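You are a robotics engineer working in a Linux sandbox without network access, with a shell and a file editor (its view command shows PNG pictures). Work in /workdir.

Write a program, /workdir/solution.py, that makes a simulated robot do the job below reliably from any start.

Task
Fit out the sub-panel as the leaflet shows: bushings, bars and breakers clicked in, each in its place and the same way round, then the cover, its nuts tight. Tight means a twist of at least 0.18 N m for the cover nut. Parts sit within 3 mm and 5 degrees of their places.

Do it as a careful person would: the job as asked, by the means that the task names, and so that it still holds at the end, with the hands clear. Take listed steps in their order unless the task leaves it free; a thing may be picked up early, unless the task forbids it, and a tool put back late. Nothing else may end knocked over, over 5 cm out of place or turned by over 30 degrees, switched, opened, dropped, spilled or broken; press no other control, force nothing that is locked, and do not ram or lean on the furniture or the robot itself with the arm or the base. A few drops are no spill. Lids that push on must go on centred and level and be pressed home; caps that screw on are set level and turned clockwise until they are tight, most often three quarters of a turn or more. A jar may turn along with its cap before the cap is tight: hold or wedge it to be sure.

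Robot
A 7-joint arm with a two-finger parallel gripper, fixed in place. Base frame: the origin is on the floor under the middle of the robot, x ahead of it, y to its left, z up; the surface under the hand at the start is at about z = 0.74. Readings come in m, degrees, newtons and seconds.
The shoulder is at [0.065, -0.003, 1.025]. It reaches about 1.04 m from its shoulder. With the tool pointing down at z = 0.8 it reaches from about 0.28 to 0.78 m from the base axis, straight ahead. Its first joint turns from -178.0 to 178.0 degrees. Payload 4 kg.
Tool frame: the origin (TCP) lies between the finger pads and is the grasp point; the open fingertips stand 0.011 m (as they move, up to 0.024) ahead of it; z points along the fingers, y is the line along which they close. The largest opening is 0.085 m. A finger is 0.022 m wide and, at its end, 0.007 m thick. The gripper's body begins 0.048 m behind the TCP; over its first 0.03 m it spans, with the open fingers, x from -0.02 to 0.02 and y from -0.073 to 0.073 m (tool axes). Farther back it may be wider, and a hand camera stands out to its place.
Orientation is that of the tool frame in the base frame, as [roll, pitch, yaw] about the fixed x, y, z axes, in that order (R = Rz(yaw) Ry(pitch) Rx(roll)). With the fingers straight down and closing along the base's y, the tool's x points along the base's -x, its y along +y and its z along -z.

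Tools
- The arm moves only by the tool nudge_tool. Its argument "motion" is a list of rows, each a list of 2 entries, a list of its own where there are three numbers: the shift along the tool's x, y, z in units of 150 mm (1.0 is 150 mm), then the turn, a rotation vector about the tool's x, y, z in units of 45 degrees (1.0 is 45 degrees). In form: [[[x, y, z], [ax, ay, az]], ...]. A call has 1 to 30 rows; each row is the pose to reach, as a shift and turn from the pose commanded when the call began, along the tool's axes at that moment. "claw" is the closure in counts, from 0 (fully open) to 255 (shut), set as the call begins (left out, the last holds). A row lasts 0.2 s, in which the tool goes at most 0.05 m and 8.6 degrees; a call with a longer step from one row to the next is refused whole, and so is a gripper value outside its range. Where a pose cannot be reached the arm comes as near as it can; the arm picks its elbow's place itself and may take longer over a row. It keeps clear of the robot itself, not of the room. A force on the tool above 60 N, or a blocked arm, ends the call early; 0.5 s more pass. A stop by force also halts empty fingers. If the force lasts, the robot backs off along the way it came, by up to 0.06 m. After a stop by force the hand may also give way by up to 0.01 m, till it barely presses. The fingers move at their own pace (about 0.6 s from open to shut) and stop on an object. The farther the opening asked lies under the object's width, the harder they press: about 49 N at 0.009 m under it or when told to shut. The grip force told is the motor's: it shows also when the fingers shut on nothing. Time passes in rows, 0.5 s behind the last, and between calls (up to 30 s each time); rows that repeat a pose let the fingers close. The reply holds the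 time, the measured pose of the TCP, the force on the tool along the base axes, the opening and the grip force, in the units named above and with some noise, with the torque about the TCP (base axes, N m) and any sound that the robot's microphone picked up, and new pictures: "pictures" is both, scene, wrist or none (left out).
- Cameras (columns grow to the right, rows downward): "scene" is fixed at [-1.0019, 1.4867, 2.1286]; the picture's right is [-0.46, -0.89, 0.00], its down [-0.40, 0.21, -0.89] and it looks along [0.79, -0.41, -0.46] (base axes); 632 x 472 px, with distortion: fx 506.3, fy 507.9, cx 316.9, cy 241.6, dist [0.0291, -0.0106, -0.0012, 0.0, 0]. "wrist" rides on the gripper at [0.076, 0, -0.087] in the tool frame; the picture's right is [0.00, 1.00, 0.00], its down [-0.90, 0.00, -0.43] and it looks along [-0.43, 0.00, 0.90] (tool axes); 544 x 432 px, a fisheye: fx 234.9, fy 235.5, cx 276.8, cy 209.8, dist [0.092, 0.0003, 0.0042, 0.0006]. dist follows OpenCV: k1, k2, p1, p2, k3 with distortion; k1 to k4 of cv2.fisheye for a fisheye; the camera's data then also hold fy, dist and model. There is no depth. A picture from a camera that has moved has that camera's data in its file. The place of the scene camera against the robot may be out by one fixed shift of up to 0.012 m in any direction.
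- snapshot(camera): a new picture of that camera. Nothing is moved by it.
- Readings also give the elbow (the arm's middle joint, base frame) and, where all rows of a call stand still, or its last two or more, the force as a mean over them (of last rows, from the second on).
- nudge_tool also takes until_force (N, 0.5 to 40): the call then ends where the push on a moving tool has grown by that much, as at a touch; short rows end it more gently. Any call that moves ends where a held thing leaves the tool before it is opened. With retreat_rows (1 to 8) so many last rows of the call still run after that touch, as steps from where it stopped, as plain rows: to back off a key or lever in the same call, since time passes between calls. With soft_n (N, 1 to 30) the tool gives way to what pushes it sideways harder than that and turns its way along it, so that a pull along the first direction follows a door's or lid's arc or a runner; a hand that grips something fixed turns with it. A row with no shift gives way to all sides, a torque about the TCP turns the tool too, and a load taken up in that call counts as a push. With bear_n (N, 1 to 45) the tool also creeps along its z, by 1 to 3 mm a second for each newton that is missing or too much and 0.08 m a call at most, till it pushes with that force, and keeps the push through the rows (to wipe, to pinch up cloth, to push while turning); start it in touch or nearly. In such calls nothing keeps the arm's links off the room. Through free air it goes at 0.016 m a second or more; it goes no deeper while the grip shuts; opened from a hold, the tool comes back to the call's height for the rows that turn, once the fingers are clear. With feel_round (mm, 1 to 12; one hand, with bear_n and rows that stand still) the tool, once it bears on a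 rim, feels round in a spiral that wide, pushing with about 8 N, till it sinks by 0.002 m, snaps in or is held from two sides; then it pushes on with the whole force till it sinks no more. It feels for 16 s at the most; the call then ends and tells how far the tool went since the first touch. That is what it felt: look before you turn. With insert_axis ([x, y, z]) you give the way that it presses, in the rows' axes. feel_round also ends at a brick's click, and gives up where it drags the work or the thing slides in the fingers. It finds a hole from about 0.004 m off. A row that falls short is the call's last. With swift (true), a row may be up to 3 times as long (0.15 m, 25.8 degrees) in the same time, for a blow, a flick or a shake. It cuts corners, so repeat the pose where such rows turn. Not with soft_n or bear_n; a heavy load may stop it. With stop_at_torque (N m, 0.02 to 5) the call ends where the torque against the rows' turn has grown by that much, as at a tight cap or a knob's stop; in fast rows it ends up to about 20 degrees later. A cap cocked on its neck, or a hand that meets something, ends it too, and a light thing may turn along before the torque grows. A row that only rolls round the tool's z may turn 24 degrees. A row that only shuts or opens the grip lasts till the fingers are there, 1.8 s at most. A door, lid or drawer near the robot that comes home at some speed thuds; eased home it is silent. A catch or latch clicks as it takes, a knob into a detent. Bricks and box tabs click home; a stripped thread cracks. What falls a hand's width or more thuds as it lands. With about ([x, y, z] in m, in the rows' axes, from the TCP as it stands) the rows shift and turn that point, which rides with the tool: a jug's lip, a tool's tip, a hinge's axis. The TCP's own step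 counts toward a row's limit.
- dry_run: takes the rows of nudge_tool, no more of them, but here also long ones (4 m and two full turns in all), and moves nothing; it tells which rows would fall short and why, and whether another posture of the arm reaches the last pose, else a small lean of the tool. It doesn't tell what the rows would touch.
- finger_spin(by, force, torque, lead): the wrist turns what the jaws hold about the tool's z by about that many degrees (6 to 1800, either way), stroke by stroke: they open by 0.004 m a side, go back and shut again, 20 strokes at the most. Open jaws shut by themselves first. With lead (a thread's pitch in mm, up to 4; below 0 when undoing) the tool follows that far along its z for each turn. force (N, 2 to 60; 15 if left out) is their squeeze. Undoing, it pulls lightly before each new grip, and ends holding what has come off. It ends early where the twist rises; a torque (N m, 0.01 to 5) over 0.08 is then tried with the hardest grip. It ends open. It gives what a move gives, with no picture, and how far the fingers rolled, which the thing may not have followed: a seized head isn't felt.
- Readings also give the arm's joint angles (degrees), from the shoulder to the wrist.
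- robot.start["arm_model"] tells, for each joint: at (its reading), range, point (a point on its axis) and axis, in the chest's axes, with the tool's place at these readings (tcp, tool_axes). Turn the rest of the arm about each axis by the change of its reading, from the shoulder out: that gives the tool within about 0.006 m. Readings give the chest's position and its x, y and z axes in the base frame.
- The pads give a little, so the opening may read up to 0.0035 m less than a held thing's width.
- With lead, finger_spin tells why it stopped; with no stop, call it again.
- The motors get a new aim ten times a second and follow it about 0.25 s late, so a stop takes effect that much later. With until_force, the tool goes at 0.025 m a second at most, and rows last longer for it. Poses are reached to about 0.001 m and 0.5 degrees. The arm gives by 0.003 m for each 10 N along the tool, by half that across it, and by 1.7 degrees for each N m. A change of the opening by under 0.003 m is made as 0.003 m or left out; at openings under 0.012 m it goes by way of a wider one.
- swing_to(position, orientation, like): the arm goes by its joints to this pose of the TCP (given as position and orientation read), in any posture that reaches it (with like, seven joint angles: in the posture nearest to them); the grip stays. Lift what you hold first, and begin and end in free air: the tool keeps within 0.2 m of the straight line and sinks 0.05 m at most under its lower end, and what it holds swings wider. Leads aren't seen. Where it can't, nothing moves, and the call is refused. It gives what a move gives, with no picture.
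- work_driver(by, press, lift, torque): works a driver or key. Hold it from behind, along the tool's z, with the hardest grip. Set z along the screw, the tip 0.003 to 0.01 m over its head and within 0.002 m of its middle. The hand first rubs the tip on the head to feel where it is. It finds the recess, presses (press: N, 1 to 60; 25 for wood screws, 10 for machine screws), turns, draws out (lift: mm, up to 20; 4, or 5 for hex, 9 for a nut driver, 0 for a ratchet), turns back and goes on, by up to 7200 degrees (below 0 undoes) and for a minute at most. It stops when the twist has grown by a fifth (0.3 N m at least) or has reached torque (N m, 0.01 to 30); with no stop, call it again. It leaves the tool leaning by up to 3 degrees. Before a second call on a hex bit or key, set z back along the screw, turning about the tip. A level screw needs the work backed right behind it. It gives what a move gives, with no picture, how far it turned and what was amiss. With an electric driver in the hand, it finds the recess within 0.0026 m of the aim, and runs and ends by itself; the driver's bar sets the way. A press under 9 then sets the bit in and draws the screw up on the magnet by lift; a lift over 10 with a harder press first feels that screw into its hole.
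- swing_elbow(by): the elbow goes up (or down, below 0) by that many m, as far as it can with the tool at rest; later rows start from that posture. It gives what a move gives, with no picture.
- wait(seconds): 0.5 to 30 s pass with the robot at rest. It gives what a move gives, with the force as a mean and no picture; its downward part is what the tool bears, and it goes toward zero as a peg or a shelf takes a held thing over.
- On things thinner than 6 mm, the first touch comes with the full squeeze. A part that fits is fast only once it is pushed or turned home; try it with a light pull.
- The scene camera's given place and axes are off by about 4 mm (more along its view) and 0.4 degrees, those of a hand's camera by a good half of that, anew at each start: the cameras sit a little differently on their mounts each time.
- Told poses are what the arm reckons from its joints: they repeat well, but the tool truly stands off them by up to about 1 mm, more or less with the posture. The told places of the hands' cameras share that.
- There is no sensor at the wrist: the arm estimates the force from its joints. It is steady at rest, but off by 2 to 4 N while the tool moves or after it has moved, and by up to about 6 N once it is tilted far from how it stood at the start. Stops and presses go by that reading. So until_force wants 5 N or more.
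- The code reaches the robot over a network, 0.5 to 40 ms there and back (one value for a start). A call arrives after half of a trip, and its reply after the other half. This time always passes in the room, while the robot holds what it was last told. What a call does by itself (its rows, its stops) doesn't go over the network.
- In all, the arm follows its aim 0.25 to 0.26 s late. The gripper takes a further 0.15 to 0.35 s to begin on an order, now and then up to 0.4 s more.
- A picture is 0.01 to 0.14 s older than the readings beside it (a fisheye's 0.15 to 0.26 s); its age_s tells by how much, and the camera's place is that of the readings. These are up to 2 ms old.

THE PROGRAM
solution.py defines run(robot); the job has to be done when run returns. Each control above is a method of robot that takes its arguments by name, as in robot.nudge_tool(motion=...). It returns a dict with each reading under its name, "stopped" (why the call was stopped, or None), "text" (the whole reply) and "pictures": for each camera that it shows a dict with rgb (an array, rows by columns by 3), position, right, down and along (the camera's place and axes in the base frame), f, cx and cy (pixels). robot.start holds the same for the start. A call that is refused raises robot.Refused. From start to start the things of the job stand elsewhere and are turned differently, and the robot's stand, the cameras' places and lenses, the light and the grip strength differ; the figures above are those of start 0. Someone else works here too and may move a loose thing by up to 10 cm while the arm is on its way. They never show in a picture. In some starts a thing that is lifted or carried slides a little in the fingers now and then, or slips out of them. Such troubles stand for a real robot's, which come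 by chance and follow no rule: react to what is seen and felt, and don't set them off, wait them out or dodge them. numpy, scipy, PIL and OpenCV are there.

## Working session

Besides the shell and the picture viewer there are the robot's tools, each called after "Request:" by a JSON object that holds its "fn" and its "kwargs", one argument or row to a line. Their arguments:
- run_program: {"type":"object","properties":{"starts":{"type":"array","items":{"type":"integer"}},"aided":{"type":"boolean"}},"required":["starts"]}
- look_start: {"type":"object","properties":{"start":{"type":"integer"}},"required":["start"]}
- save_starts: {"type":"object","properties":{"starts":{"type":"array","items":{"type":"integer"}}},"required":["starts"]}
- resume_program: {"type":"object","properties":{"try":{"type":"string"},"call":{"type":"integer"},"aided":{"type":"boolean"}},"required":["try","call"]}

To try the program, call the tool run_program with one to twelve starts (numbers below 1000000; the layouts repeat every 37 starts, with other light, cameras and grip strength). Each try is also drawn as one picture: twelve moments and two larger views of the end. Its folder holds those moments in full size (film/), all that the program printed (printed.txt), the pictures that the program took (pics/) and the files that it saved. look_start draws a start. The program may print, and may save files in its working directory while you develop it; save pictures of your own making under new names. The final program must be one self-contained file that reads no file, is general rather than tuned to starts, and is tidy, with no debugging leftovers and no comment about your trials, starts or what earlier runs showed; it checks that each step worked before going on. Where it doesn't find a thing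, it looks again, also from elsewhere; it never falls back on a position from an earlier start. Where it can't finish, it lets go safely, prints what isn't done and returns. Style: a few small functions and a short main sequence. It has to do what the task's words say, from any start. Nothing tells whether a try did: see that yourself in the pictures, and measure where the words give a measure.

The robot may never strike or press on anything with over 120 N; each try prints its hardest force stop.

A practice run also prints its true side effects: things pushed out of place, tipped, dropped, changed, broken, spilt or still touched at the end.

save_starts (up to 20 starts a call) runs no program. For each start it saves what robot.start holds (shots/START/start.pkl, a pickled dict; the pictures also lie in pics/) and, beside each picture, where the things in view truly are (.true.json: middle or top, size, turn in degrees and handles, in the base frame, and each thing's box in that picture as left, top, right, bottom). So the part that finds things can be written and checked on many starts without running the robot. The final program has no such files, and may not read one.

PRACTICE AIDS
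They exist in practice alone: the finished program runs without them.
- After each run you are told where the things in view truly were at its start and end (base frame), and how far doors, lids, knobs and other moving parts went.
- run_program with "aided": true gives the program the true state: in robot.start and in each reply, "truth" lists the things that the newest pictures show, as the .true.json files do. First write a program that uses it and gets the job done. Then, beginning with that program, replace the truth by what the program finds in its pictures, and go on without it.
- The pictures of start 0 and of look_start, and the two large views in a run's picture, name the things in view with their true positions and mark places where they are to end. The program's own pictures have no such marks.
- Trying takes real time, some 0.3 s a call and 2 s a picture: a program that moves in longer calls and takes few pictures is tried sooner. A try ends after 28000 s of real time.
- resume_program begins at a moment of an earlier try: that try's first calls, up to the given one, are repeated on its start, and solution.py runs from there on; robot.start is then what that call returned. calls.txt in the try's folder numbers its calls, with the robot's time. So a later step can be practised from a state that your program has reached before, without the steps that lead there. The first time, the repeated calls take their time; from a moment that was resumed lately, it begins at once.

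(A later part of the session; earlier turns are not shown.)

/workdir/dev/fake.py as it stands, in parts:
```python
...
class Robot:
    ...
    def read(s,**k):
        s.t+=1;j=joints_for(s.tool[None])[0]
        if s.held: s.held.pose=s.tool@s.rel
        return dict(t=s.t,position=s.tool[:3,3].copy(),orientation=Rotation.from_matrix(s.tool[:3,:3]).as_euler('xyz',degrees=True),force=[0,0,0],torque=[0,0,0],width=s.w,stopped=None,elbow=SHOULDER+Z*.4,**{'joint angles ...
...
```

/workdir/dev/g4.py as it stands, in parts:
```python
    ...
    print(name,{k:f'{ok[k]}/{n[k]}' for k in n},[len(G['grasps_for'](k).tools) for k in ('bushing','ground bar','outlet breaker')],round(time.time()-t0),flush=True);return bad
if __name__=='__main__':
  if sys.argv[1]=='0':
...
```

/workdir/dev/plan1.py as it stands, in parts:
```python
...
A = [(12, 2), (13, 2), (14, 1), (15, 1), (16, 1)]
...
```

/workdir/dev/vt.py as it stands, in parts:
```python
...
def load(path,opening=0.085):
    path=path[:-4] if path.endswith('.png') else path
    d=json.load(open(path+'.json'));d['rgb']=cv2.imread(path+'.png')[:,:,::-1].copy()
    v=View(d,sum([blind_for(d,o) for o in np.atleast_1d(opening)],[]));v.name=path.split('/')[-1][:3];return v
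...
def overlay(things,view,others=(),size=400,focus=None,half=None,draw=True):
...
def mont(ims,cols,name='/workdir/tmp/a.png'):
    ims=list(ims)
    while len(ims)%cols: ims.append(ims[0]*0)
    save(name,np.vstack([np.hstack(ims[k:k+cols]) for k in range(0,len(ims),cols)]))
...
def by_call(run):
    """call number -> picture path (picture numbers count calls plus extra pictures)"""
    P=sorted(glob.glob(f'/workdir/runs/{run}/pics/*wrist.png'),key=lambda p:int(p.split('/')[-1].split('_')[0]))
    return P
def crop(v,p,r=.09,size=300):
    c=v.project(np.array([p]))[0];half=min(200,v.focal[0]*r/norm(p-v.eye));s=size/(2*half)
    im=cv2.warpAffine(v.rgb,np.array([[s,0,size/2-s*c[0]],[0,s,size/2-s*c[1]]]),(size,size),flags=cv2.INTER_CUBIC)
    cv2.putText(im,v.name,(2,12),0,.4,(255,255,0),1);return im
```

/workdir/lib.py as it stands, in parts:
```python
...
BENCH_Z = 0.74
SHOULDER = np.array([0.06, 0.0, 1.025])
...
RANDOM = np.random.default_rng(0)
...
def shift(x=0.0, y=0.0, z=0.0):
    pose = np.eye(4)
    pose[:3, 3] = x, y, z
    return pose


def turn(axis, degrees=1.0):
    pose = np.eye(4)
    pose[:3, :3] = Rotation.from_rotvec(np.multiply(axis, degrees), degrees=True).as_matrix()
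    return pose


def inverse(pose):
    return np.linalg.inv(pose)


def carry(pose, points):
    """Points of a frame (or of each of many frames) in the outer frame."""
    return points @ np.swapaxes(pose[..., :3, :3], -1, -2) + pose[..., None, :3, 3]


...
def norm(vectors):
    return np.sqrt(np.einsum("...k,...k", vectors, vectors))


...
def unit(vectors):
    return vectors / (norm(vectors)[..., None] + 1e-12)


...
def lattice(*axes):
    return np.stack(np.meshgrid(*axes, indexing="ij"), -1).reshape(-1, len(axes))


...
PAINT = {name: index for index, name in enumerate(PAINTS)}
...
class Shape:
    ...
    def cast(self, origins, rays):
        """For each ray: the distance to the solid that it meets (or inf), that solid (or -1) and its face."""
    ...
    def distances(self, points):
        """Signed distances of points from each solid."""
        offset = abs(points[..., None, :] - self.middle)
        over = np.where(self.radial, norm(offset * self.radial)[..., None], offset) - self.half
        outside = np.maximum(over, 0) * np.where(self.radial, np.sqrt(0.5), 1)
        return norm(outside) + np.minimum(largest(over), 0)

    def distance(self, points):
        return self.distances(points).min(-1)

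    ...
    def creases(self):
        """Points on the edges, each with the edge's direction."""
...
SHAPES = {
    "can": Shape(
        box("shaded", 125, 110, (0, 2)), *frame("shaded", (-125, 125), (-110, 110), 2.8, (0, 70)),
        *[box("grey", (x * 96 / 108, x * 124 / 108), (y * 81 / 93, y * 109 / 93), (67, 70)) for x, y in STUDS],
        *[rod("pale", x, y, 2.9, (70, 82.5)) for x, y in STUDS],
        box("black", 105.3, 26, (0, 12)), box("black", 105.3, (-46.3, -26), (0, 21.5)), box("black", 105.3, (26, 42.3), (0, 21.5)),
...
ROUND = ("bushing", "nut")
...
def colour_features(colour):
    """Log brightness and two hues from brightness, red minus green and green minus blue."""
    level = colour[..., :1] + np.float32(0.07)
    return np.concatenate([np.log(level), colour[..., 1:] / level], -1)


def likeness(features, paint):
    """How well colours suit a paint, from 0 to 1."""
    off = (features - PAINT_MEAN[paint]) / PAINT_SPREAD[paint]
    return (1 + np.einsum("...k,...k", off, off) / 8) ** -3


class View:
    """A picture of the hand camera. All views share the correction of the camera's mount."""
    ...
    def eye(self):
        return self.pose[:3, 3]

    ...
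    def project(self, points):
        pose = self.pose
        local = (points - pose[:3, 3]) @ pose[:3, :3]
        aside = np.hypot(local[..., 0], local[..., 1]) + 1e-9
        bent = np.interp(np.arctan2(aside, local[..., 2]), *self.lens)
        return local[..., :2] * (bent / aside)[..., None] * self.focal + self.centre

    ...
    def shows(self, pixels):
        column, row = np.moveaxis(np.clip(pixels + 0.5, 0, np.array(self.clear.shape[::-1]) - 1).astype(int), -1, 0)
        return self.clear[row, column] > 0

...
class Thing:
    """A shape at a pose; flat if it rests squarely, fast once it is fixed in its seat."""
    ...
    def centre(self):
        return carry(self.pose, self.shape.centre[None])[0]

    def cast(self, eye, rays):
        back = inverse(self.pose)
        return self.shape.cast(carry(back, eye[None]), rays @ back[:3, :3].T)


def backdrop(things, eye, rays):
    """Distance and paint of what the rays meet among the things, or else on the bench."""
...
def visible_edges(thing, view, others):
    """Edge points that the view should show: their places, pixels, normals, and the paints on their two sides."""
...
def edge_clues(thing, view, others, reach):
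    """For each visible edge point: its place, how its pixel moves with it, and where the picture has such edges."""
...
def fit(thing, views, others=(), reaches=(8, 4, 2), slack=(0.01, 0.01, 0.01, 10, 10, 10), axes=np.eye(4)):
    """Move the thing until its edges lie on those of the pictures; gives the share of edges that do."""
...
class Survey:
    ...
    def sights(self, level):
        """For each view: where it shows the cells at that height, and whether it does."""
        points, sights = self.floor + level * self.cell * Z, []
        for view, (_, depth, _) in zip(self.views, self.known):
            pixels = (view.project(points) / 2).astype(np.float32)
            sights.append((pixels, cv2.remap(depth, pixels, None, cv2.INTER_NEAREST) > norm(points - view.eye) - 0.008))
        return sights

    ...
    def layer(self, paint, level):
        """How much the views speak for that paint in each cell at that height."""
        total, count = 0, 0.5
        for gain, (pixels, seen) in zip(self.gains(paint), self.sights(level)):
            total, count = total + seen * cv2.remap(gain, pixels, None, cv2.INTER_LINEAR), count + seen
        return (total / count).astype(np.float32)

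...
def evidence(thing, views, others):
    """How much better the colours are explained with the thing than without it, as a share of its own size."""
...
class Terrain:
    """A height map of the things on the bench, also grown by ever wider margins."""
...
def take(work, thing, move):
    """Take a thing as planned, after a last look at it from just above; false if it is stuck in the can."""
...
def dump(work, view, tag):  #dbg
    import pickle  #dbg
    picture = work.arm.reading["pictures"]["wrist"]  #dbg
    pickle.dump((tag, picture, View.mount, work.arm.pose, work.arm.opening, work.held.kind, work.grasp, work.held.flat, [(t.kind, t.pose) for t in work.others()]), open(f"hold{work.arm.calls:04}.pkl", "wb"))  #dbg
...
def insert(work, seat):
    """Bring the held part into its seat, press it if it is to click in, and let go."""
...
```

```bash
cd /workdir && cat runs/022_start16/pics/029_wrist.json | tr -d ' \n'; echo; ls -l --time-style=full-iso runs/022_start16/pics/029_wrist.png; cat dev/d5.py | head -40; grep -av "^  \(hold\|can\|press\|aligned\|entered\)" runs/022_start16/log.txt | sed -n '22,75p' | cut -c1-135
```

```text
{"position":[0.6814,0.1667,0.9875],"right":[-0.6672,-0.6653,0.3349],"down":[-0.6054,0.7463,0.2767],"along":[-0.4341,-0.0182,-0.9007],"f":234.9,"cx":276.8,"cy":209.8,"fy":235.5,"dist":[0.092,0.0003,0.0042,0.0006],"model":"fisheye","age_s":0.247}
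-rw-r--r-- 1 agent agent 319260 1970-01-01 00:00:00.000000000 +0000 runs/022_start16/pics/029_wrist.png
from d2 import *
ims=[]
for c in sys.argv[1:]:
    kind,V,K,mid,true=case(c[0]);t0=time.time()
    if len(c)>1: kind={'1':'lighting breaker','2':'arc fault breaker','3':'neutral bar','4':'nut','5':'double breaker'}[c[1]]
    G=Survey(V,K,mid,.2,.004 if kind in ROUND else .005).tumbled(kind,20);t1=time.time()
    g=polished(G,V,K);s=fit(g,V,K,(3,2));e,z=evidence(g,V,K)
    print(c,kind,'%.1f %.1f s'%(t1-t0,time.time()-t1),'share %.2f gain %.2f size %.2f'%(s,e/z,z/g.shape.radius**2),((g.centre-true)*1000).round(),'lean %.0f'%lean(g.pose))
    ims+=[overlay([g],v,K,size=200) for v in (V*3)[:5]]
mont(ims[:20],5)
  found nut [409.28, 388.97, 753.19] lean 0.0 True share 0.74 gain 0.4
STEP 0 call 50 t 186.3
  found bushing [400.45, -119.64, 760.49] lean 87.91 False share 0.44 gain 1.46
  inspected [ 0.3 -0.6  0.7] [-1.  -0.3 -0.2]
 move bushing call 61 t 218.5 cost 11.78 False w 23.4 tilt 42.91 45.0 9.5 [743.45, -134.28, 780.02]
  hover 0.41 [ 0.6 -0.4 -0. ] [-0.  -0.   0.7]
  grip 24.0 23.4 [ 0.4 -0.5  0.3] [ 0.2  0.  -0.2]
  put [ 0.5  0.3 -0.6] [-0.3  0.1 -0. ] [0.3, 0.0, 0.6]
  found bushing [752.37, -113.57, 756.61] lean 0.0 True share 0.46 gain 1.46
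  inspected [-2.1  2.1  0.5] [ 0.3 -0.1  0. ]
 move bushing call 81 t 274.5 cost 1.42 True w 23.4 tilt 0.0 0.0 9.5 [542.89, 189.06, 800.63]
  hover 0.41 [0.2 0.1 0. ] [ 0. -0. -0.]
  grip 22.8 23.4 [-0.2  0.1  0.3] [-0.1 -0.3 -0.2]
DROP sink bushing call 96 [-60.0, -77.0, 100.0] 
TROUBLE call 96: forced drop 96
  lost bushing [538.7, 190.5, 868.1]
  search bushing [540.47, 190.06, 778.78]
  refresh parts board 0.4 0.4 [-0.  -0.2 -0. ] [-0. -0.  0.]
  refresh can 0.49 0.49 [-0.4 -0.1 -0. ] [-0.   0.   0.1]
  refresh cover board 0.41 0.41 [-0.2 -0.1 -0. ] [ 0. -0.  0.]
  found bushing [554.17, 220.96, 753.73] lean 97.0 True share 0.34 gain 1.32
  found bushing [554.27, 220.98, 756.61] lean 95.06 False share 0.32 gain 1.39
  inspected [0.1 0.5 2.3] [161.8 -36.7 -17.8]
  found bushing [554.23, 220.94, 756.41] lean 96.3 False share 0.31 gain 1.27
  inspected [-0.  -0.2  0.2] [116.  -26.3 -11.5]
 move bushing call 121 t 367.2 cost inf True w 23.4 tilt 90.0 90.0 4.5 [0.0, 0.0, 0.0]
 pinch inf 0
 drag bushing [3.88, 14.49, 0.0] 2.28
  found bushing [554.22, 220.88, 756.12] lean 96.25 False share 0.31 gain 1.26
  inspected [-2.  -7.7 -0.3] [ 0.1 -0.1  1.2]
 move bushing call 137 t 421.8 cost inf True w 23.4 tilt 90.0 90.0 4.5 [0.0, 0.0, 0.0]
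 pinch inf 0
 drag bushing [3.88, 14.49, 0.0] 3.02
  found bushing [554.99, 229.07, 756.46] lean 95.27 False share 0.25 gain 0.98
  inspected [-0.9  2.   0. ] [-24.1   4.8  -1.1]
 move bushing call 153 t 477.9 cost inf True w 23.4 tilt 90.0 90.0 4.5 [0.0, 0.0, 0.0]
 pinch inf 0
 drag bushing [-0.0, -15.0, 0.0] 2.6
  found bushing [553.18, 220.72, 756.19] lean 94.85 False share 0.31 gain 1.32
  inspected [-2.1 -2.1 -0.4] [-92.1  21.4  11.6]
 move bushing call 169 t 537.6 cost inf True w 23.4 tilt 90.0 90.0 4.5 [0.0, 0.0, 0.0]
 pinch inf 0
 drag bushing [3.88, 14.49, 0.0] 0.8
  found bushing [554.85, 228.9, 756.44] lean 95.36 False share 0.23 gain 0.95
  inspected [0.1 2.4 0.4] [-123.1   30.1    8.6]
 move bushing call 185 t 595.2 cost inf True w 23.4 tilt 90.0 90.0 4.5 [0.0, 0.0, 0.0]
 pinch 0.86 0.029999999329447746
  hover 0.31 [ 0.3 -0.4  0. ] [ 0.   0.  -0.3]
  grip 0.0 26.0 [-0.4  0.   0.1] [-0.1 -0.1  0.1]
TROUBLE call 192: the fingers did not close on the bushing
  found bushing [536.39, 236.36, 756.54] lean 97.75 False share 0.21 gain 0.79
  inspected [-19.2   5.4   0.8] [172.9 -37.  -20.1]
 move bushing call 204 t 653.5 cost inf True w 23.4 tilt 90.0 90.0 4.5 [0.0, 0.0, 0.0]
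 pinch inf 0
```

```bash
cd /workdir && cat >> dev/vt.py <<'EOF'
def search(run,call):
    """the search pickle at or after that call"""
    f=min((p for p in glob.glob(f'/workdir/runs/{run}/search*.pkl') if int(p[-8:-4])>=call))
    kinds,vs,View.mount,K,mid,reach,hints,fallen=pickle.load(open(f,'rb'))
    V=[]
    for d in vs:
        v=View.__new__(View);v.__dict__.update(d);v.name=f[-8:-4];V.append(v)
    return kinds,V,[Thing(k,p) for k,p in K],mid,reach,[Thing(k,p) for k,p in hints],fallen
def pics_between(run,lo,hi,opening=(0.085,)):
    P=by_call(run);pos=np.array([json.load(open(p[:-4]+'.json'))['position'] for p in P]);num=np.array([int(p.split('/')[-1].split('_')[0]) for p in P]);A=[(0,0)]
    for f in sorted(glob.glob(f'/workdir/runs/{run}/hold*.pkl')+glob.glob(f'/workdir/runs/{run}/search*.pkl'),key=lambda f:f[-8:]):
        d=pickle.load(open(f,'rb'));e=d[1]['position'] if 'hold' in f else d[1][-1]['told'][:3,3];c=int(f[-8:-4])
        k=np.flatnonzero((norm(pos-e)<2e-4)&(num>A[-1][1]))
        if len(k): A.append((c,num[k[0]]))
    A.append((A[-1][0]+1000,A[-1][1]+1250));a,b=np.array(A).T;out=[]
    for p,n in zip(P,num):
        c=np.interp(n,b,a)
        if lo<=c<=hi: v=load(p,opening);v.name='%d'%round(c);out.append(v)
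    return out
EOF
cat > dev/s1.py <<'EOF'
# s1.py run:call ... : crops of searches
from vt import *
ims=[];r=float(sys.argv[1])
for a in sys.argv[2:]:
    s,c=a.split(':');kinds,V,K,mid,reach,hints,fallen=search('022_start'+s,int(c));print(a,V[0].name,kinds,fallen,(mid*1000).round(),len(V))
    ims+=[crop(v,mid,r,220) for v in (V*2)[:5]]
mont(ims,5)
EOF
python3 dev/s1.py .13 18:605 18:820 19:620 19:785 21:714; grep -a -A7 "DROP can lighting breaker call 605" runs/022_start18/log.txt | cut -c1-130;  grep -a -B12 -A3 "call 671" runs/022_start19/log.txt | cut -c1-130
```

```text
18:605 0618 ['lighting breaker'] lighting breaker [672.  42. 835.] 5
18:820 0834 ['lighting breaker', 'outlet breaker'] outlet breaker [705.  74. 801.] 5
19:620 0671 ['lighting breaker'] lighting breaker [408. -25. 762.] 4
19:785 0799 ['lighting breaker', 'outlet breaker'] outlet breaker [654.  -6. 801.] 5
21:714 0728 ['outlet breaker'] outlet breaker [635.  48. 849.] 5
DROP can lighting breaker call 605 [15.0, -112.0, 156.0] snap
TROUBLE call 605: forced drop 605
  lost lighting breaker [671.7, 42.3, 936.0]
  search lighting breaker [671.66, 42.27, 834.93]
  refresh parts board 0.68 0.68 [-0.3 -0.7 -0. ] [-0.  0. -0.]
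  refresh can 0.53 0.53 [ 0.2 -0.1 -0. ] [-0.  0.  0.]
  refresh cover board 0.45 0.45 [ 0.2 -0.4 -0. ] [-0. -0. -0.]
  search lighting breaker [569.92, -176.03, 747.75]
  hold 0.5 0.55 [-1.4  0.5  1.6] [-0.9 -0.1 -0.4]
  can 0.53 [ 0.3 -0.   0. ] [ 0.1  0.1 -0. ]
  hold 0.38 0.42 [-1.9  0.2  1.7] [-0.5 -0.3 -0.2]
  can 0.47 [-0.  -0.1  0.1] [-0.1 -0.1 -0. ]
  aligned [-0.1  0.2 13.1] [ 0.1 -0.   0.1]
  entered [-0.2  0.6  1.5] [0.1 0.1 0.1] [-0.16, -0.37, 3.79]
  press 22 4.35 [-5.29, -0.46, 19.31] 
    ! 657 snap  [-9.7, -0.4, 30.6]
  press 32 3.25 [-9.22, -0.6, 29.38] snap
  pressed True [-0.5  0.8  0.2] [0.1 0.1 0.1] [0.59, 1.09, 5.5]
OK 8 real 3379 cpu 506
STEP 9 call 660 t 1683.5
TROUBLE call 671: no lighting breaker was found
  search lighting breaker [620.29, -225.03, 747.75]
  refresh parts board 0.57 0.57 [ 0.4 -0.6  0. ] [ 0.  -0.  -0.1]
  refresh can 0.45 0.45 [-0.4  0.8  0. ] [-0.  0.  0.]
```

View /workdir/tmp/a.png

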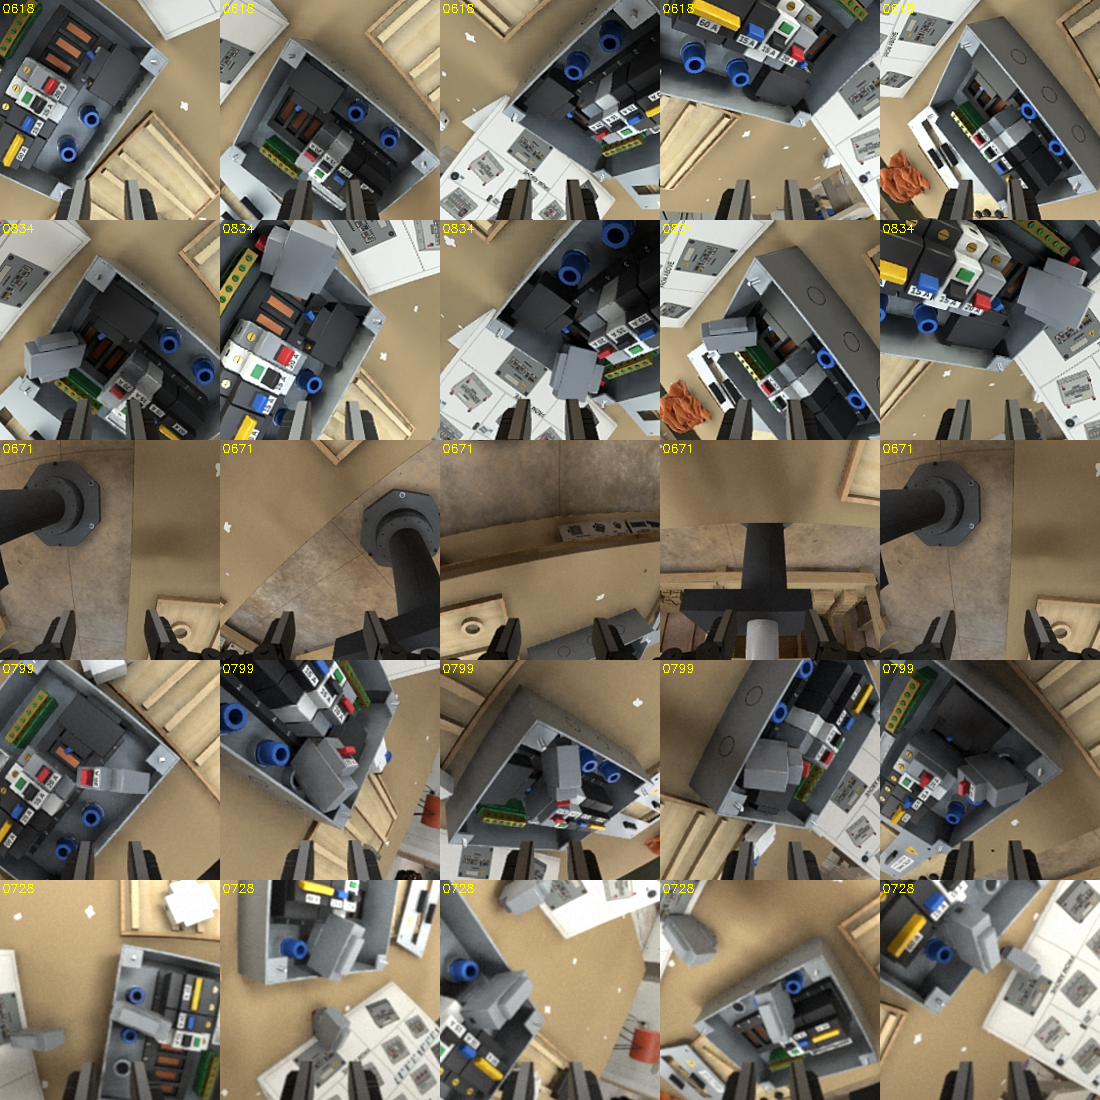

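```bash
cd /workdir && cat > dev/s2.py <<'EOF'
# s2.py r n run:call ... : overlays of the hint at searches
from vt import *
ims=[];r=float(sys.argv[1]);n=int(sys.argv[2])
for a in sys.argv[3:]:
    s,c=a.split(':');kinds,V,K,mid,reach,hints,fallen=search('022_start'+s,int(c))
    can=K[0].pose; h=hints[0]; p=inverse(can)@h.pose
    print(a,V[0].name,fallen,'in can',(carry(inverse(can),h.centre[None])[0]*1000).round(),'z axis',p[:3,2].round(2),'r',norm(mid[:2]-SHOULDER[:2]).round(2))
    for v in V[:n]: v.name=s+':'+v.name;ims.append(crop(v,mid,r,180))
mont(ims,6)
EOF
python3 dev/s2.py .06 2 16:115 16:195 16:300 16:420 17:335 17:480 17:640 17:750 13:480 13:530 13:600 13:640 9:715 10:700 10:760 12:170 12:185 12:600
```

```text
16:115 0121 bushing in can [-91. -66.  17.] z axis [ 0.18  0.98 -0.09] r 0.54
16:195 0204 bushing in can [-99. -65.  17.] z axis [ 0.23  0.97 -0.09] r 0.55
16:300 0312 bushing in can [-92. -83.  14.] z axis [ 0.06  0.99 -0.12] r 0.53
16:420 0421 bushing in can [-95. -89.  17.] z axis [-0.02  1.   -0.09] r 0.52
17:335 0344 bushing in can [101. -82.  16.] z axis [-0.62 -0.78 -0.08] r 0.47
17:480 0489 bushing in can [ 94. -61.  16.] z axis [-0.99 -0.   -0.12] r 0.49
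17:640 0647 bushing in can [ 92. -62.  14.] z axis [-0.99  0.02 -0.12] r 0.49
17:750 0753 bushing in can [ 93. -62.  14.] z axis [-0.99  0.05 -0.12] r 0.49
13:480 0487 bushing in can [ 27. -69.  21.] z axis [-0.04 -0.07 -1.  ] r 0.48
13:530 0533 bushing in can [ -72. -196.   17.] z axis [-0.  0. -1.] r 0.37
13:600 0616 bushing in can [ -46. -196.   16.] z axis [-0. -0. -1.] r 0.36
13:640 0697 ground bar in can [ 368. -119.   11.] z axis [ 1.    0.01 -0.08] r 0.55
9:715 0723 nut in can [  11. -260.   75.] z axis [-0.02  0.63  0.78] r 0.65
10:700 0700 nut in can [   3. -329.   39.] z axis [-0.12  0.59  0.8 ] r 0.28
10:760 0767 nut in can [  83. -135.    5.] z axis [ 0.02 -0.03  1.  ] r 0.45
12:170 0179 nut in can [-65.  29.  54.] z axis [-0.04 -0.97 -0.25] r 0.62
12:185 0190 nut in can [-31.  33.  52.] z axis [ 0.01 -0.86 -0.5 ] r 0.61
12:600 0601 nut in can [-109.  -73.   90.] z axis [-0. -0.  1.] r 0.54
```

View /workdir/tmp/a.png

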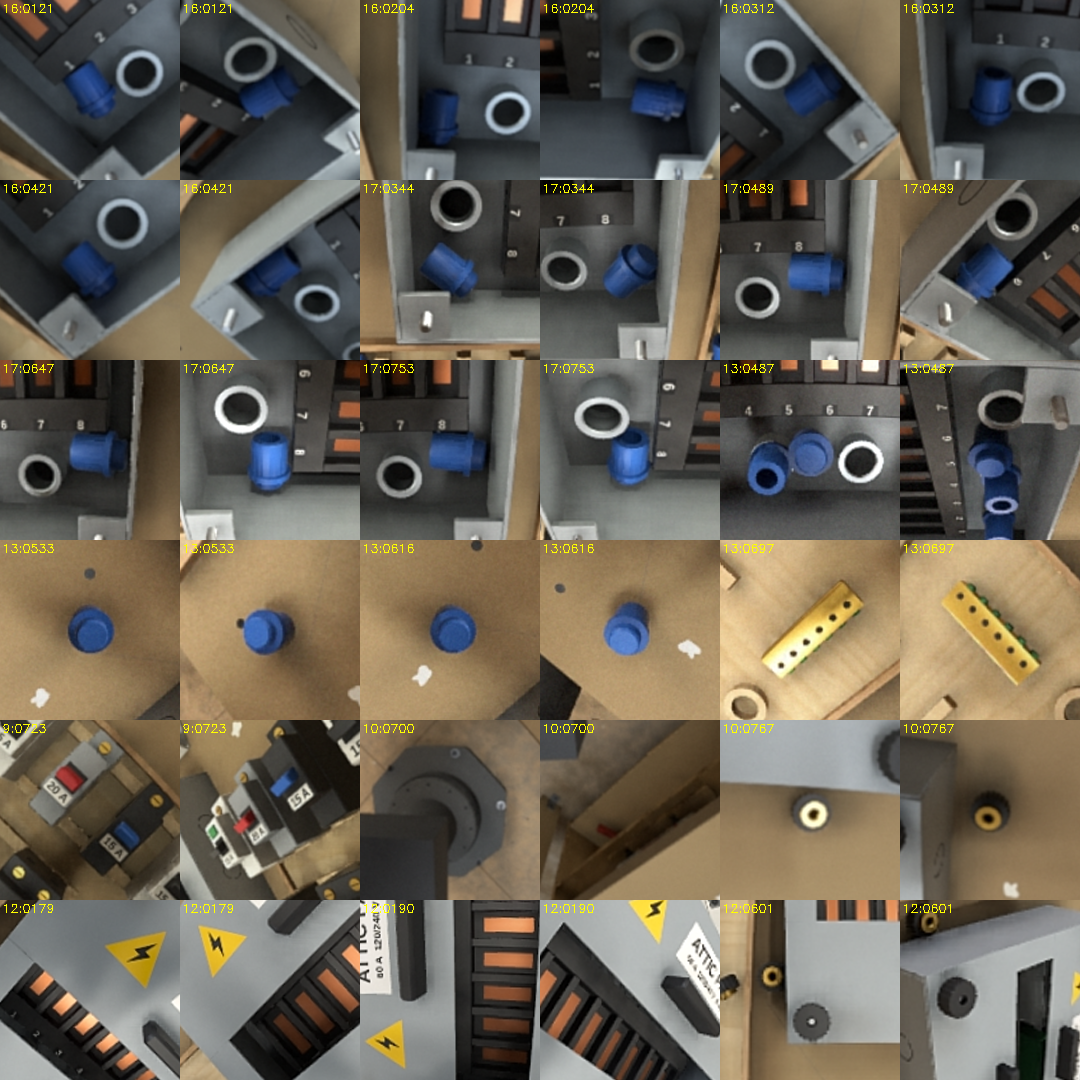

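```bash
cd /workdir && ls runs/022_*/search*.pkl | wc -l && cat > dev/s3.py <<'EOF'
# list the searches that follow a loss, with what was found
import re,glob,pickle
out=[]
for s in (9,10,11,12,13,15,16,17,18,19,21,24):
    L=open(f'/workdir/runs/022_start{s}/log.txt',errors='ignore').read().split('\n');P=sorted(int(p[-8:-4]) for p in glob.glob(f'/workdir/runs/022_start{s}/search*.pkl'));call=0
    for i,l in enumerate(L):
        m=re.search(r'call (\d+)',l)
        if m: call=int(m[1])
        if l.startswith('  lost'):
            c=next((p for p in P if p>call),None);j=i+2
            while j<len(L) and L[j].startswith('  refresh'): j+=1
            f=[]
            while j<len(L) and L[j].startswith('  found') : f.append(L[j]);j+=1
            kind=l[7:l.index('[')-1]
            f=[x for x in f if kind.split()[-1] in x][:1]
            out.append((s,c,kind))
            print(s,c,kind[:3],re.sub(r'\.\d+([,\]])',r'\1',f[0][f[0].index('['):]).replace('lean ','').replace('share ','').replace('gain ','').replace('alse','').replace('rue','') if f else '-',end=' | ')
pickle.dump(out,open('/workdir/tmp/cases.pkl','wb'));print(len(out))
EOF
python3 dev/s3.py
```

```text
352
9 72 cov [270, 664, 790] 11.23 F 0.64 0.67 | 9 104 cov [452, 469, 820] 0.14 F 0.61 0.3 | 9 171 nut - | 9 216 nut [415, 348, 817] 2.14 F 0.72 0.09 | 9 399 nut [309, 462, 824] 3.05 F 0.71 0.27 | 9 561 nut [404, 560, 818] 3.74 F 0.68 0.51 | 10 76 cov [196, 643, 769] 0.0 T 0.58 0.64 | 10 103 cov [195, 644, 768] 0.0 T 0.59 0.68 | 10 168 nut [299, 494, 823] 10.28 F 0.71 0.36 | 10 224 nut [299, 494, 824] 5.27 F 0.7 0.21 | 10 377 nut [444, 609, 824] 5.35 F 0.67 0.39 | 10 552 nut [610, 320, 797] 60.4 F 0.28 0.32 | 11 81 cov [668, 221, 784] 160.63 F 0.67 0.63 | 11 156 cov [629, 33, 799] 179.84 F 0.62 0.3 | 11 247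 cov [628, 39, 800] 179.89 F 0.62 0.3 | 11 400 nut [586, 36, 820] 118.87 F 0.34 0.38 | 11 651 nut [311, 32, 735] 1.91 F 0.29 0.68 | 11 695 nut - | 12 76 cov [643, 240, 831] 6.13 F 0.72 0.58 | 12 169 nut [641, 217, 794] 104.6 F 0.38 0.44 | 12 231 nut [518, 259, 824] 4.56 F 0.76 0.37 | 12 406 nut [703, 261, 824] 3.24 F 0.8 0.42 | 12 442 nut [512, 448, 747] 0.0 T 0.59 0.14 | 12 601 nut [540, 331, 758] 90.0 T 0.5 0.31 | 12 978 nut [566, 294, 748] 37.65 F 0.37 0.47 | 13 77 bus [502, -207, 758] 97.0 T 0.32 1.1 | 13 109 bus [450, -151, 761] 76.58 F 0.51 1.53 | 13 258 bus [536, -8, 767] 128.97 F 0.61 1.75 | 13 421 bus [533, -38, 772] 1.2 F 0.49 1.35 | 13 472 bus [540, -5, 762] 180.0 T 0.58 1.62 | 13 809 gro [586, -115, 750] 0.0 T 0.47 0.46 | 13 919 arc - | 13 919 neu [769, -246, 750] 0.0 T 0.55 0.4 | 13 949 neu [781, -180, 745] 90.0 T 0.62 0.59 | 13 978 neu [615, -269, 761] 88.1 F 0.59 0.6 | 15 81 bus [524, 216, 772] 0.34 F 0.41 1.3 | 15 135 bus [566, 19, 759] 113.23 F 0.36 1.07 | 15 188 bus [450, -91, 759] 97.0 T 0.47 1.68 | 15 340 lig - | 15 447 bus [499, -303, 752] 97.0 T 0.42 1.78 | 15 520 bus [526, 97, 772] 1.41 F 0.45 1.46 | 15 609 gro [697, 15, 755] 168.82 F 0.36 0.41 | 15 672 gro [770, -193, 749] 180.0 T 0.43 0.49 | 15 771 gro - | 15 832 gro [559, -81, 751] 90.0 T 0.31 0.44 | 15 926 neu [667, 207, 784] 14.27 F 0.48 0.22 | 15 977 neu [518, -207, 752] 90.0 T 0.53 0.53 | 15 1009 neu [499, -238, 754] 176.21 F 0.4 0.21 | 15 1111 neu [680, -119, 754] 106.03 F 0.44 0.54 | 16 108 bus [554, 220, 753] 97.0 T 0.34 1.32 | 16 507 bus [536, 130, 772] 1.38 F 0.41 1.4 | 16 607 bus [532, 70, 772] 0.95 F 0.41 1.28 | 16 663 bus [533, 70, 772] 0.78 F 0.4 1.36 | 16 738 gro [735, -197, 745] 90.0 T 0.51 0.6 | 16 787 gro [736, -176, 745] 90.0 T 0.53 0.58 | 16 847 gro [680, 75, 781] 7.95 F 0.49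 0.27 | 16 881 gro [753, -101, 750] 0.0 T 0.53 0.47 | 17 80 bus [446, -64, 759] 97.0 T 0.47 1.56 | 17 146 bus [527, 180, 771] 67.79 F 0.4 1.79 | 17 330 bus [528, 18, 753] 97.0 T 0.52 1.81 | 18 201 dou [557, 100, 792] 0.5 F 0.53 0.22 | 18 254 dou [573, -90, 790] 79.28 F 0.49 0.55 | 18 399 arc [835, 131, 791] 125.72 F 0.47 0.18 | 18 459 out [671, 136, 787] 121.08 F 0.61 0.59 | 18 511 out [665, -127, 784] 0.0 T 0.54 0.48 | 18 618 lig - | 18 834 out [1062, -44, 751] 90.0 T 0.7 0.58 | 19 217 dou [614, -173, 788] 20.64 F 0.52 0.59 | 19 271 dou [726, 61, 786] 89.68 F 0.44 0.13 | 19 368 lig [371, 45, 792] 3.37 F 0.2 0.24 | 19 529 arc [759, -122, 766] 88.98 F 0.6 0.68 | 19 588 out [688, -76, 784] 71.3 F 0.48 0.33 | 19 618 out [632, -428, 751] 90.0 T 0.46 0.6 | 19 799 out - | 21 138 bus [340, -287, 760] 84.8 F 0.45 1.63 | 21 239 dou [457, -154, 785] 0.0 T 0.38 0.39 | 21 274 dou [506, -45, 799] 47.86 F 0.41 0.49 | 21 311 dou [614, -155, 777] 80.5 F 0.37 0.48 | 21 444 lig [457, -80, 784] 0.0 T 0.43 0.39 | 21 513 arc [515, -96, 766] 88.79 F 0.49 0.65 | 21 637 out [592, 85, 813] 165.76 F 0.49 0.1 | 21 728 out [747, 116, 775] 154.16 F 0.44 0.44 | 21 870 lig [656, -155, 779] 0.0 T 0.42 0.37 | 24 194 dou [506, -255, 784] 0.0 T 0.38 0.4 | 24 225 dou [556, -139, 819] 52.98 F 0.42 0.54 | 24 298 lig [508, -187, 784] 0.0 T 0.39 0.38 | 24 355 arc [630, -159, 766] 88.91 F 0.53 0.64 | 24 404 arc [613, 32, 791] 0.76 F 0.56 0.57 | 24 485 out [617, 5, 799] 4.44 F 0.47 0.23 | 24 538 out [357, -14, 751] 90.0 T 0.47 0.65 | 24 633 lig [536, -361, 757] 90.0 T 0.39 0.46 | 24 739 out [487, -475, 751] 90.0 T 0.48 0.72 | 24 834 arc [627, -161, 765] 89.81 F 0.49 0.61 | 24 888 arc [557, -66, 826] 25.54 F 0.52 0.41 | 94
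```

```bash
cd /workdir && cat > dev/t1.py <<'EOF'
from vt import *
def edginess(view):
    """2x2 tensors of saturated colour change"""
    if not hasattr(view,'_e'):
        colours=cv2.GaussianBlur(view.rgb@view.balance,(0,0),0.6)
        slopes=np.stack(np.gradient(colours*np.float32((1,.8,.8)),axis=(1,0)),-1)/(colours[...,:1,None]+0.25)
        J=np.einsum('...ca,...cb->...ab',slopes,slopes); view._e=J/(np.trace(J,axis1=2,axis2=3)+0.07**2)[...,None,None]
    return view._e
def off_edges(view,things,others,width=2):
    mask=view.clear.copy()
    for t in things:
        for p in visible_edges(t,view,[o for o in others if o is not t])[1]: cv2.circle(mask,(p+.5).astype(int),width,0,-1)
    return mask
class S2(Survey):
    @remembered
    def fresh(self): return [off_edges(v,self.things,self.things) for v in self.views]
    def grain(self,levels,blur):
        total=0
        maps=[]
        for view,mask in zip(self.views,self.fresh()):
            J=edginess(view);U=(np.trace(J,axis1=2,axis2=3)[...,None,None]*np.eye(2)-2*J)*mask[...,None,None]
            U=cv2.GaussianBlur(U.reshape(*mask.shape,4).astype(np.float32),(0,0),blur)[::2,::2].reshape(216,272,2,2)
            rays=view.rays(lattice(np.arange(0,432,2.),np.arange(0,544,2.))[:,::-1]).reshape(216,272,3)
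            S=unit(np.stack(np.gradient(rays,axis=(1,0)),-2))
            maps.append((np.swapaxes(S,-1,-2)@U@S).reshape(216,272,9).astype(np.float32))
        return np.stack([sum(seen[...,None]*cv2.remap(m,px,None,cv2.INTER_LINEAR) for m,(px,seen) in zip(maps,self.sights(l))) for l in levels],2)/len(maps)
    def tumbled(self, kind, count,W=3,N=60000,blur=1.5):
        shape, terrain = SHAPES[kind], Terrain(self.things)
        skin = shape.skin(shape.radius / 12)
        paints = shape.paint[shape.distances(skin).argmin(-1)]
        weights = np.where(paints >= PAINT["yellow"], 3.0, 1.0)
        chosen = RANDOM.choice(len(skin), 120, p=weights / weights.sum())
        halo = skin + 2 * max(self.cell, 0.005) * unit(skin - shape.centre)
        halo = RANDOM.choice(halo[shape.distance(halo) > self.cell], 40)
        points = np.vstack([0.85 * (skin[chosen] - shape.centre), halo - shape.centre]).astype(np.float32)
        paints, paint = np.unique(np.r_[paints[chosen], [shape.paint[0]] * 40], return_inverse=True)
        levels, origin = range(int(0.125 / self.cell)), self.floor[0, 0]
        seen = np.stack([np.mean([shown for _, shown in self.sights(level)], 0) for level in levels], -1)
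        volume = np.array([np.stack([self.layer(p, level) for level in levels], -1) * seen for p in paints])
        grain=self.grain(levels,blur).reshape(-1,9)
        E=shape.creases();big=shape.distances(E[:,0]).argmin(-1);size=np.sort(shape.half,1)[:,1]
        E=E[size[big]>0.003];E=E[np.linspace(0,len(E)-1,min(len(E),100)).astype(int)].astype(np.float32);E[:,0]-=shape.centre
        def cells(p): return np.ravel_multi_index(np.moveaxis((p/self.cell+.5).astype(int),-1,0),seen.shape,'clip')
        def lines(R,places,E=E):
            d=E[:,1]@R
            return np.einsum('nki,nkij,nkj->n',d,grain[cells(E[:,0]@R+places[:,None])].reshape(len(R),-1,3,3),d,optimize=False)/len(E)
        def score(turns, places):
            R=turns.inv().as_matrix().astype(np.float32);offsets = points @ R
            values = volume.take(cells(offsets+places[:,None])+paint*seen.size)
            outside = offsets[:, :120] / 0.85 + places[:, None] + origin
            above=terrain.above(outside)
            misplaced = np.maximum(above.min(1) - 0.006, 0) + np.maximum(BENCH_Z - outside[..., 2].min(1), 0)
            return values[:, :120].mean(1) - 0.5 * np.maximum(values[:, 120:], 0).mean(1) - 10 * misplaced+W*lines(R,places)
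        filled = ndimage.uniform_filter(np.maximum(volume[paint[-1]], 0), max(int(0.5 * shape.radius / self.cell), 2))
        peaks = np.argwhere(filled == ndimage.maximum_filter(filled, int(0.7 * shape.radius / self.cell) | 1))
        places = np.repeat(peaks[np.argsort(-filled[tuple(peaks.T)])[:6]] * self.cell, 250, 0)
        turns = Rotation.random(len(places), random_state=RANDOM)
        if W:
            top=np.argsort(-norm(grain))[:20000];w,v=np.linalg.eigh(grain[top].reshape(-1,3,3))
            k=RANDOM.choice(len(top),N,p=w[:,2]**4/(w[:,2]**4).sum());at=np.transpose(np.unravel_index(top[k],seen.shape))*self.cell;d=v[k,:,2]*RANDOM.choice((-1,1),(N,1))
            e=E[RANDOM.integers(len(E),size=N)];T=Rotation.random(N,random_state=RANDOM);a=T.apply(e[:,1]);c=np.cross(a,d)
            T=Rotation.from_rotvec(unit(c)*np.arctan2(norm(c),(a*d).sum(1))[:,None])*T;P=at-T.apply(e[:,0]);R=T.inv().as_matrix().astype(np.float32)
            low=(shape.corners-shape.centre)@R[:,:,2].T+P[:,2]
            s=np.concatenate([lines(R[i:i+5000],P[i:i+5000],E[::2]) for i in range(0,N,5000)])-(low.min(0)<-.02)
            k=np.argsort(-s)[:1500];turns,places=Rotation.concatenate([turns,T[k]]),np.vstack([places,P[k]])
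        scores = score(turns, places)
        for size in np.geomspace(0.4, 0.05, 40):
            tried = Rotation.from_rotvec(RANDOM.normal(0, size, places.shape)*RANDOM.random((len(places),1))) * turns
            moved = places + RANDOM.normal(0, 0.4 * size * shape.radius, places.shape)*RANDOM.random((len(places),1))
            better = (new := score(tried, moved)) > scores
            turns[better], places[better], scores[better] = tried[better], moved[better], new[better]
        found, marks = [], []
        for index in np.argsort(-scores):
            thing = Thing(kind, shift(*(origin + places[index])) @ turn(turns[index].as_rotvec(degrees=True)) @ shift(*-shape.centre));thing.s=scores[index]
            mark = carry(thing.pose, shape.corners * ((0, 0, 1) if kind in ROUND else 1))
            if all(norm(mark - other).max() > 0.4 * shape.radius for other in marks):
                found, marks = found + [thing], marks + [mark]
            if len(found) == count:
                break
        return found
def measures(t,V,K,fresh):
    """share, new share, new edge points per view, clutter, likeness, gain"""
    m=[];f=[];cl=[];lk=[]
    for v,fr in zip(V,fresh):
        c=edge_clues(t,v,K,2)
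        if not c: continue
        w=(c[3]*np.exp(-.5*(c[2]/.6)**2)).sum(1);m.append(w/(w+.08));px=(v.project(c[0])+.5).astype(int);f.append(fr[px[:,1],px[:,0]]>0)
        inner=off_edges(v,[t],K,3);co=v.project(carry(t.pose,t.shape.corners));g=lattice(*[np.arange(int(a),b,2) for a,b in zip(co.min(0),co.max(0))]);g=g[v.shows(g)]
        r=v.rays(g);d,so,_=t.cast(v.eye,r);h=so>=0;g,r,d,so=g[h],r[h],d[h],so[h];h=d<backdrop(K,v.eye,r)[0];g,so=g[h],so[h]
        if len(g): lk.append(likeness(colour_features(v.rgb[g[:,1],g[:,0]]@v.balance),t.shape.paint[so]));g=g[inner[g[:,1],g[:,0]]>0];cl.append(np.trace(edginess(v)[g[:,1],g[:,0]],axis1=1,axis2=2))
    if not m or not lk: return np.zeros(6)
    m,f,cl,lk=map(np.concatenate,(m,f,cl,lk));e,z=evidence(t,V,K)
    return np.array([m.mean(),m[f].sum()/(f.sum()+1),m[f].sum()/len(t.shape.creases())/len(V),cl.sum()/(len(cl)+1),lk.mean(),e/z])
if __name__=='__main__':
    ims=[]
    for a in sys.argv[1:]:
        s,c=a.split(':');kinds,V,K,mid,reach,hints,kind=search('022_start'+s,int(c));t0=time.time()
        S=S2(V,K,mid,.2,.004);G=S.tumbled(kind,12);t1=time.time();R=[]
        for g in G: fit(g,V,K,(8,5,3,2));R.append(measures(g,V,K,S.fresh()))
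        R=np.array(R);o=np.argsort(-R[:,2])
        print(a,kind,'%.0f %.0f s'%(t1-t0,time.time()-t1))
        for i in o[[0,1,5]]: print('  ',i,'%.2f'%G[i].s,(G[i].centre*1000).round(),R[i].round(2))
        ims+=[overlay([G[o[0]]],v,K,size=180) for v in V[:3]]
    mont(ims,6)
EOF
OMP_NUM_THREADS=1 python3 dev/t1.py 18:618 19:368 19:799 21:728 21:637 19:271 15:771 15:340
```

```text
Traceback (most recent call last):
  File "/workdir/dev/t1.py", line 99, in <module>
    for g in G: fit(g,V,K,(8,5,3,2));R.append(measures(g,V,K,S.fresh()))
                                              ~~~~~~~~^^^^^^^^^^^^^^^^^
  File "/workdir/dev/t1.py", line 90, in measures
    if len(g): lk.append(likeness(colour_features(v.rgb[g[:,1],g[:,0]]@v.balance),t.shape.paint[so]));g=g[inner[g[:,1],g[:,0]]>0];cl.append(np.trace(edginess(v)[g[:,1],g[:,0]],axis1=1,axis2=2))
                                                  ~~~~~^^^^^^^^^^^^^^^
IndexError: arrays used as indices must be of integer (or boolean) type
```

```bash
cd /workdir && sed -i 's/g=g\[v.shows(g)\]$/g=g[v.shows(g)].astype(int)/' dev/t1.py && OMP_NUM_THREADS=1 python3 dev/t1.py 18:618 19:368 19:799 21:728 21:637 19:271 15:771 15:340
```

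```text
18:618 lighting breaker 4 3 s
   2 0.07 [710.  60. 773.] [ 0.57  0.57  0.13  0.07  0.51 -0.01]
   0 0.10 [711.  61. 772.] [ 0.53  0.54  0.11  0.07  0.5  -0.04]
   6 0.06 [714.  45. 773.] [ 0.39  0.39  0.1   0.1   0.5  -0.04]
19:368 lighting breaker 4 4 s
   11 0.07 [718. -19. 776.] [ 0.48  0.52  0.13  0.06  0.4  -0.02]
   1 0.09 [718. -17. 771.] [ 0.36  0.33  0.08  0.11  0.38 -0.  ]
   2 0.08 [721. -23. 759.] [ 0.29  0.25  0.04  0.19  0.37 -0.01]
19:799 outlet breaker 4 4 s
   2 0.24 [649.   3. 803.] [0.55 0.57 0.13 0.09 0.48 0.11]
   0 0.27 [649.   3. 803.] [0.55 0.57 0.13 0.09 0.48 0.11]
   10 0.15 [648.   4. 803.] [0.42 0.45 0.1  0.13 0.45 0.04]
21:728 outlet breaker 4 3 s
   2 0.44 [748. 117. 776.] [0.49 0.49 0.19 0.05 0.66 0.44]
   9 0.39 [747. 117. 776.] [0.47 0.47 0.19 0.06 0.66 0.43]
   8 0.40 [743. 118. 783.] [0.3  0.3  0.15 0.1  0.61 0.36]
21:637 outlet breaker 4 4 s
   6 0.19 [592.  85. 813.] [0.53 0.54 0.12 0.07 0.59 0.1 ]
   11 0.18 [593.  85. 813.] [0.53 0.54 0.11 0.08 0.59 0.09]
   0 0.23 [596.  85. 828.] [ 0.31  0.31  0.09  0.16  0.53 -0.02]
19:271 double breaker 4 4 s
   4 0.14 [726.  61. 786.] [0.47 0.48 0.07 0.1  0.37 0.13]
   11 0.13 [729.  62. 786.] [0.3  0.29 0.05 0.17 0.37 0.11]
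   9 0.13 [714.  65. 793.] [0.3  0.29 0.04 0.21 0.35 0.08]
15:771 ground bar 4 4 s
   7 0.34 [605. 244. 783.] [0.45 0.46 0.16 0.51 0.3  0.39]
   2 0.41 [605. 244. 783.] [0.45 0.46 0.16 0.5  0.3  0.39]
   9 0.32 [605. 245. 782.] [0.38 0.41 0.09 0.68 0.25 0.21]
15:340 bushing 3 2 s
   10 0.65 [567.  19. 760.] [0.39 0.38 0.16 0.26 0.49 1.47]
   7 0.68 [567.  19. 760.] [0.39 0.38 0.16 0.25 0.49 1.46]
   4 0.70 [562.  18. 757.] [0.26 0.26 0.09 0.46 0.46 1.27]
```

View /workdir/tmp/a.png

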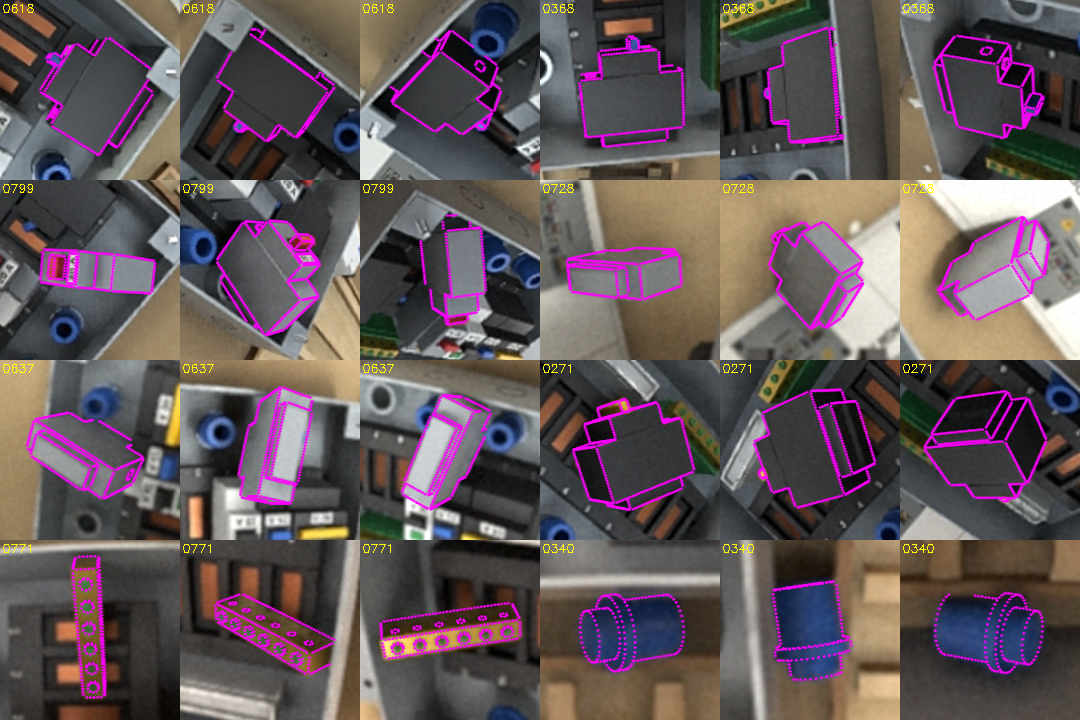

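```bash
cd /workdir && cat > tmp/x.py <<'EOF'
import sys; sys.path.insert(0,'/workdir/dev')
from vt import *
ims=[]
for a,n in (('10:767',3),('12:610',3),('12:445',2),('9:216',2),('12:985',2)):
    s,c=a.split(':');kinds,V,K,mid,reach,hints,kind=search('022_start'+s,int(c))
    ims+=[crop(v,mid,.03,180) for v in V[:n]]
mont(ims,6)
EOF
python3 tmp/x.py
```

```text
(no output)
```

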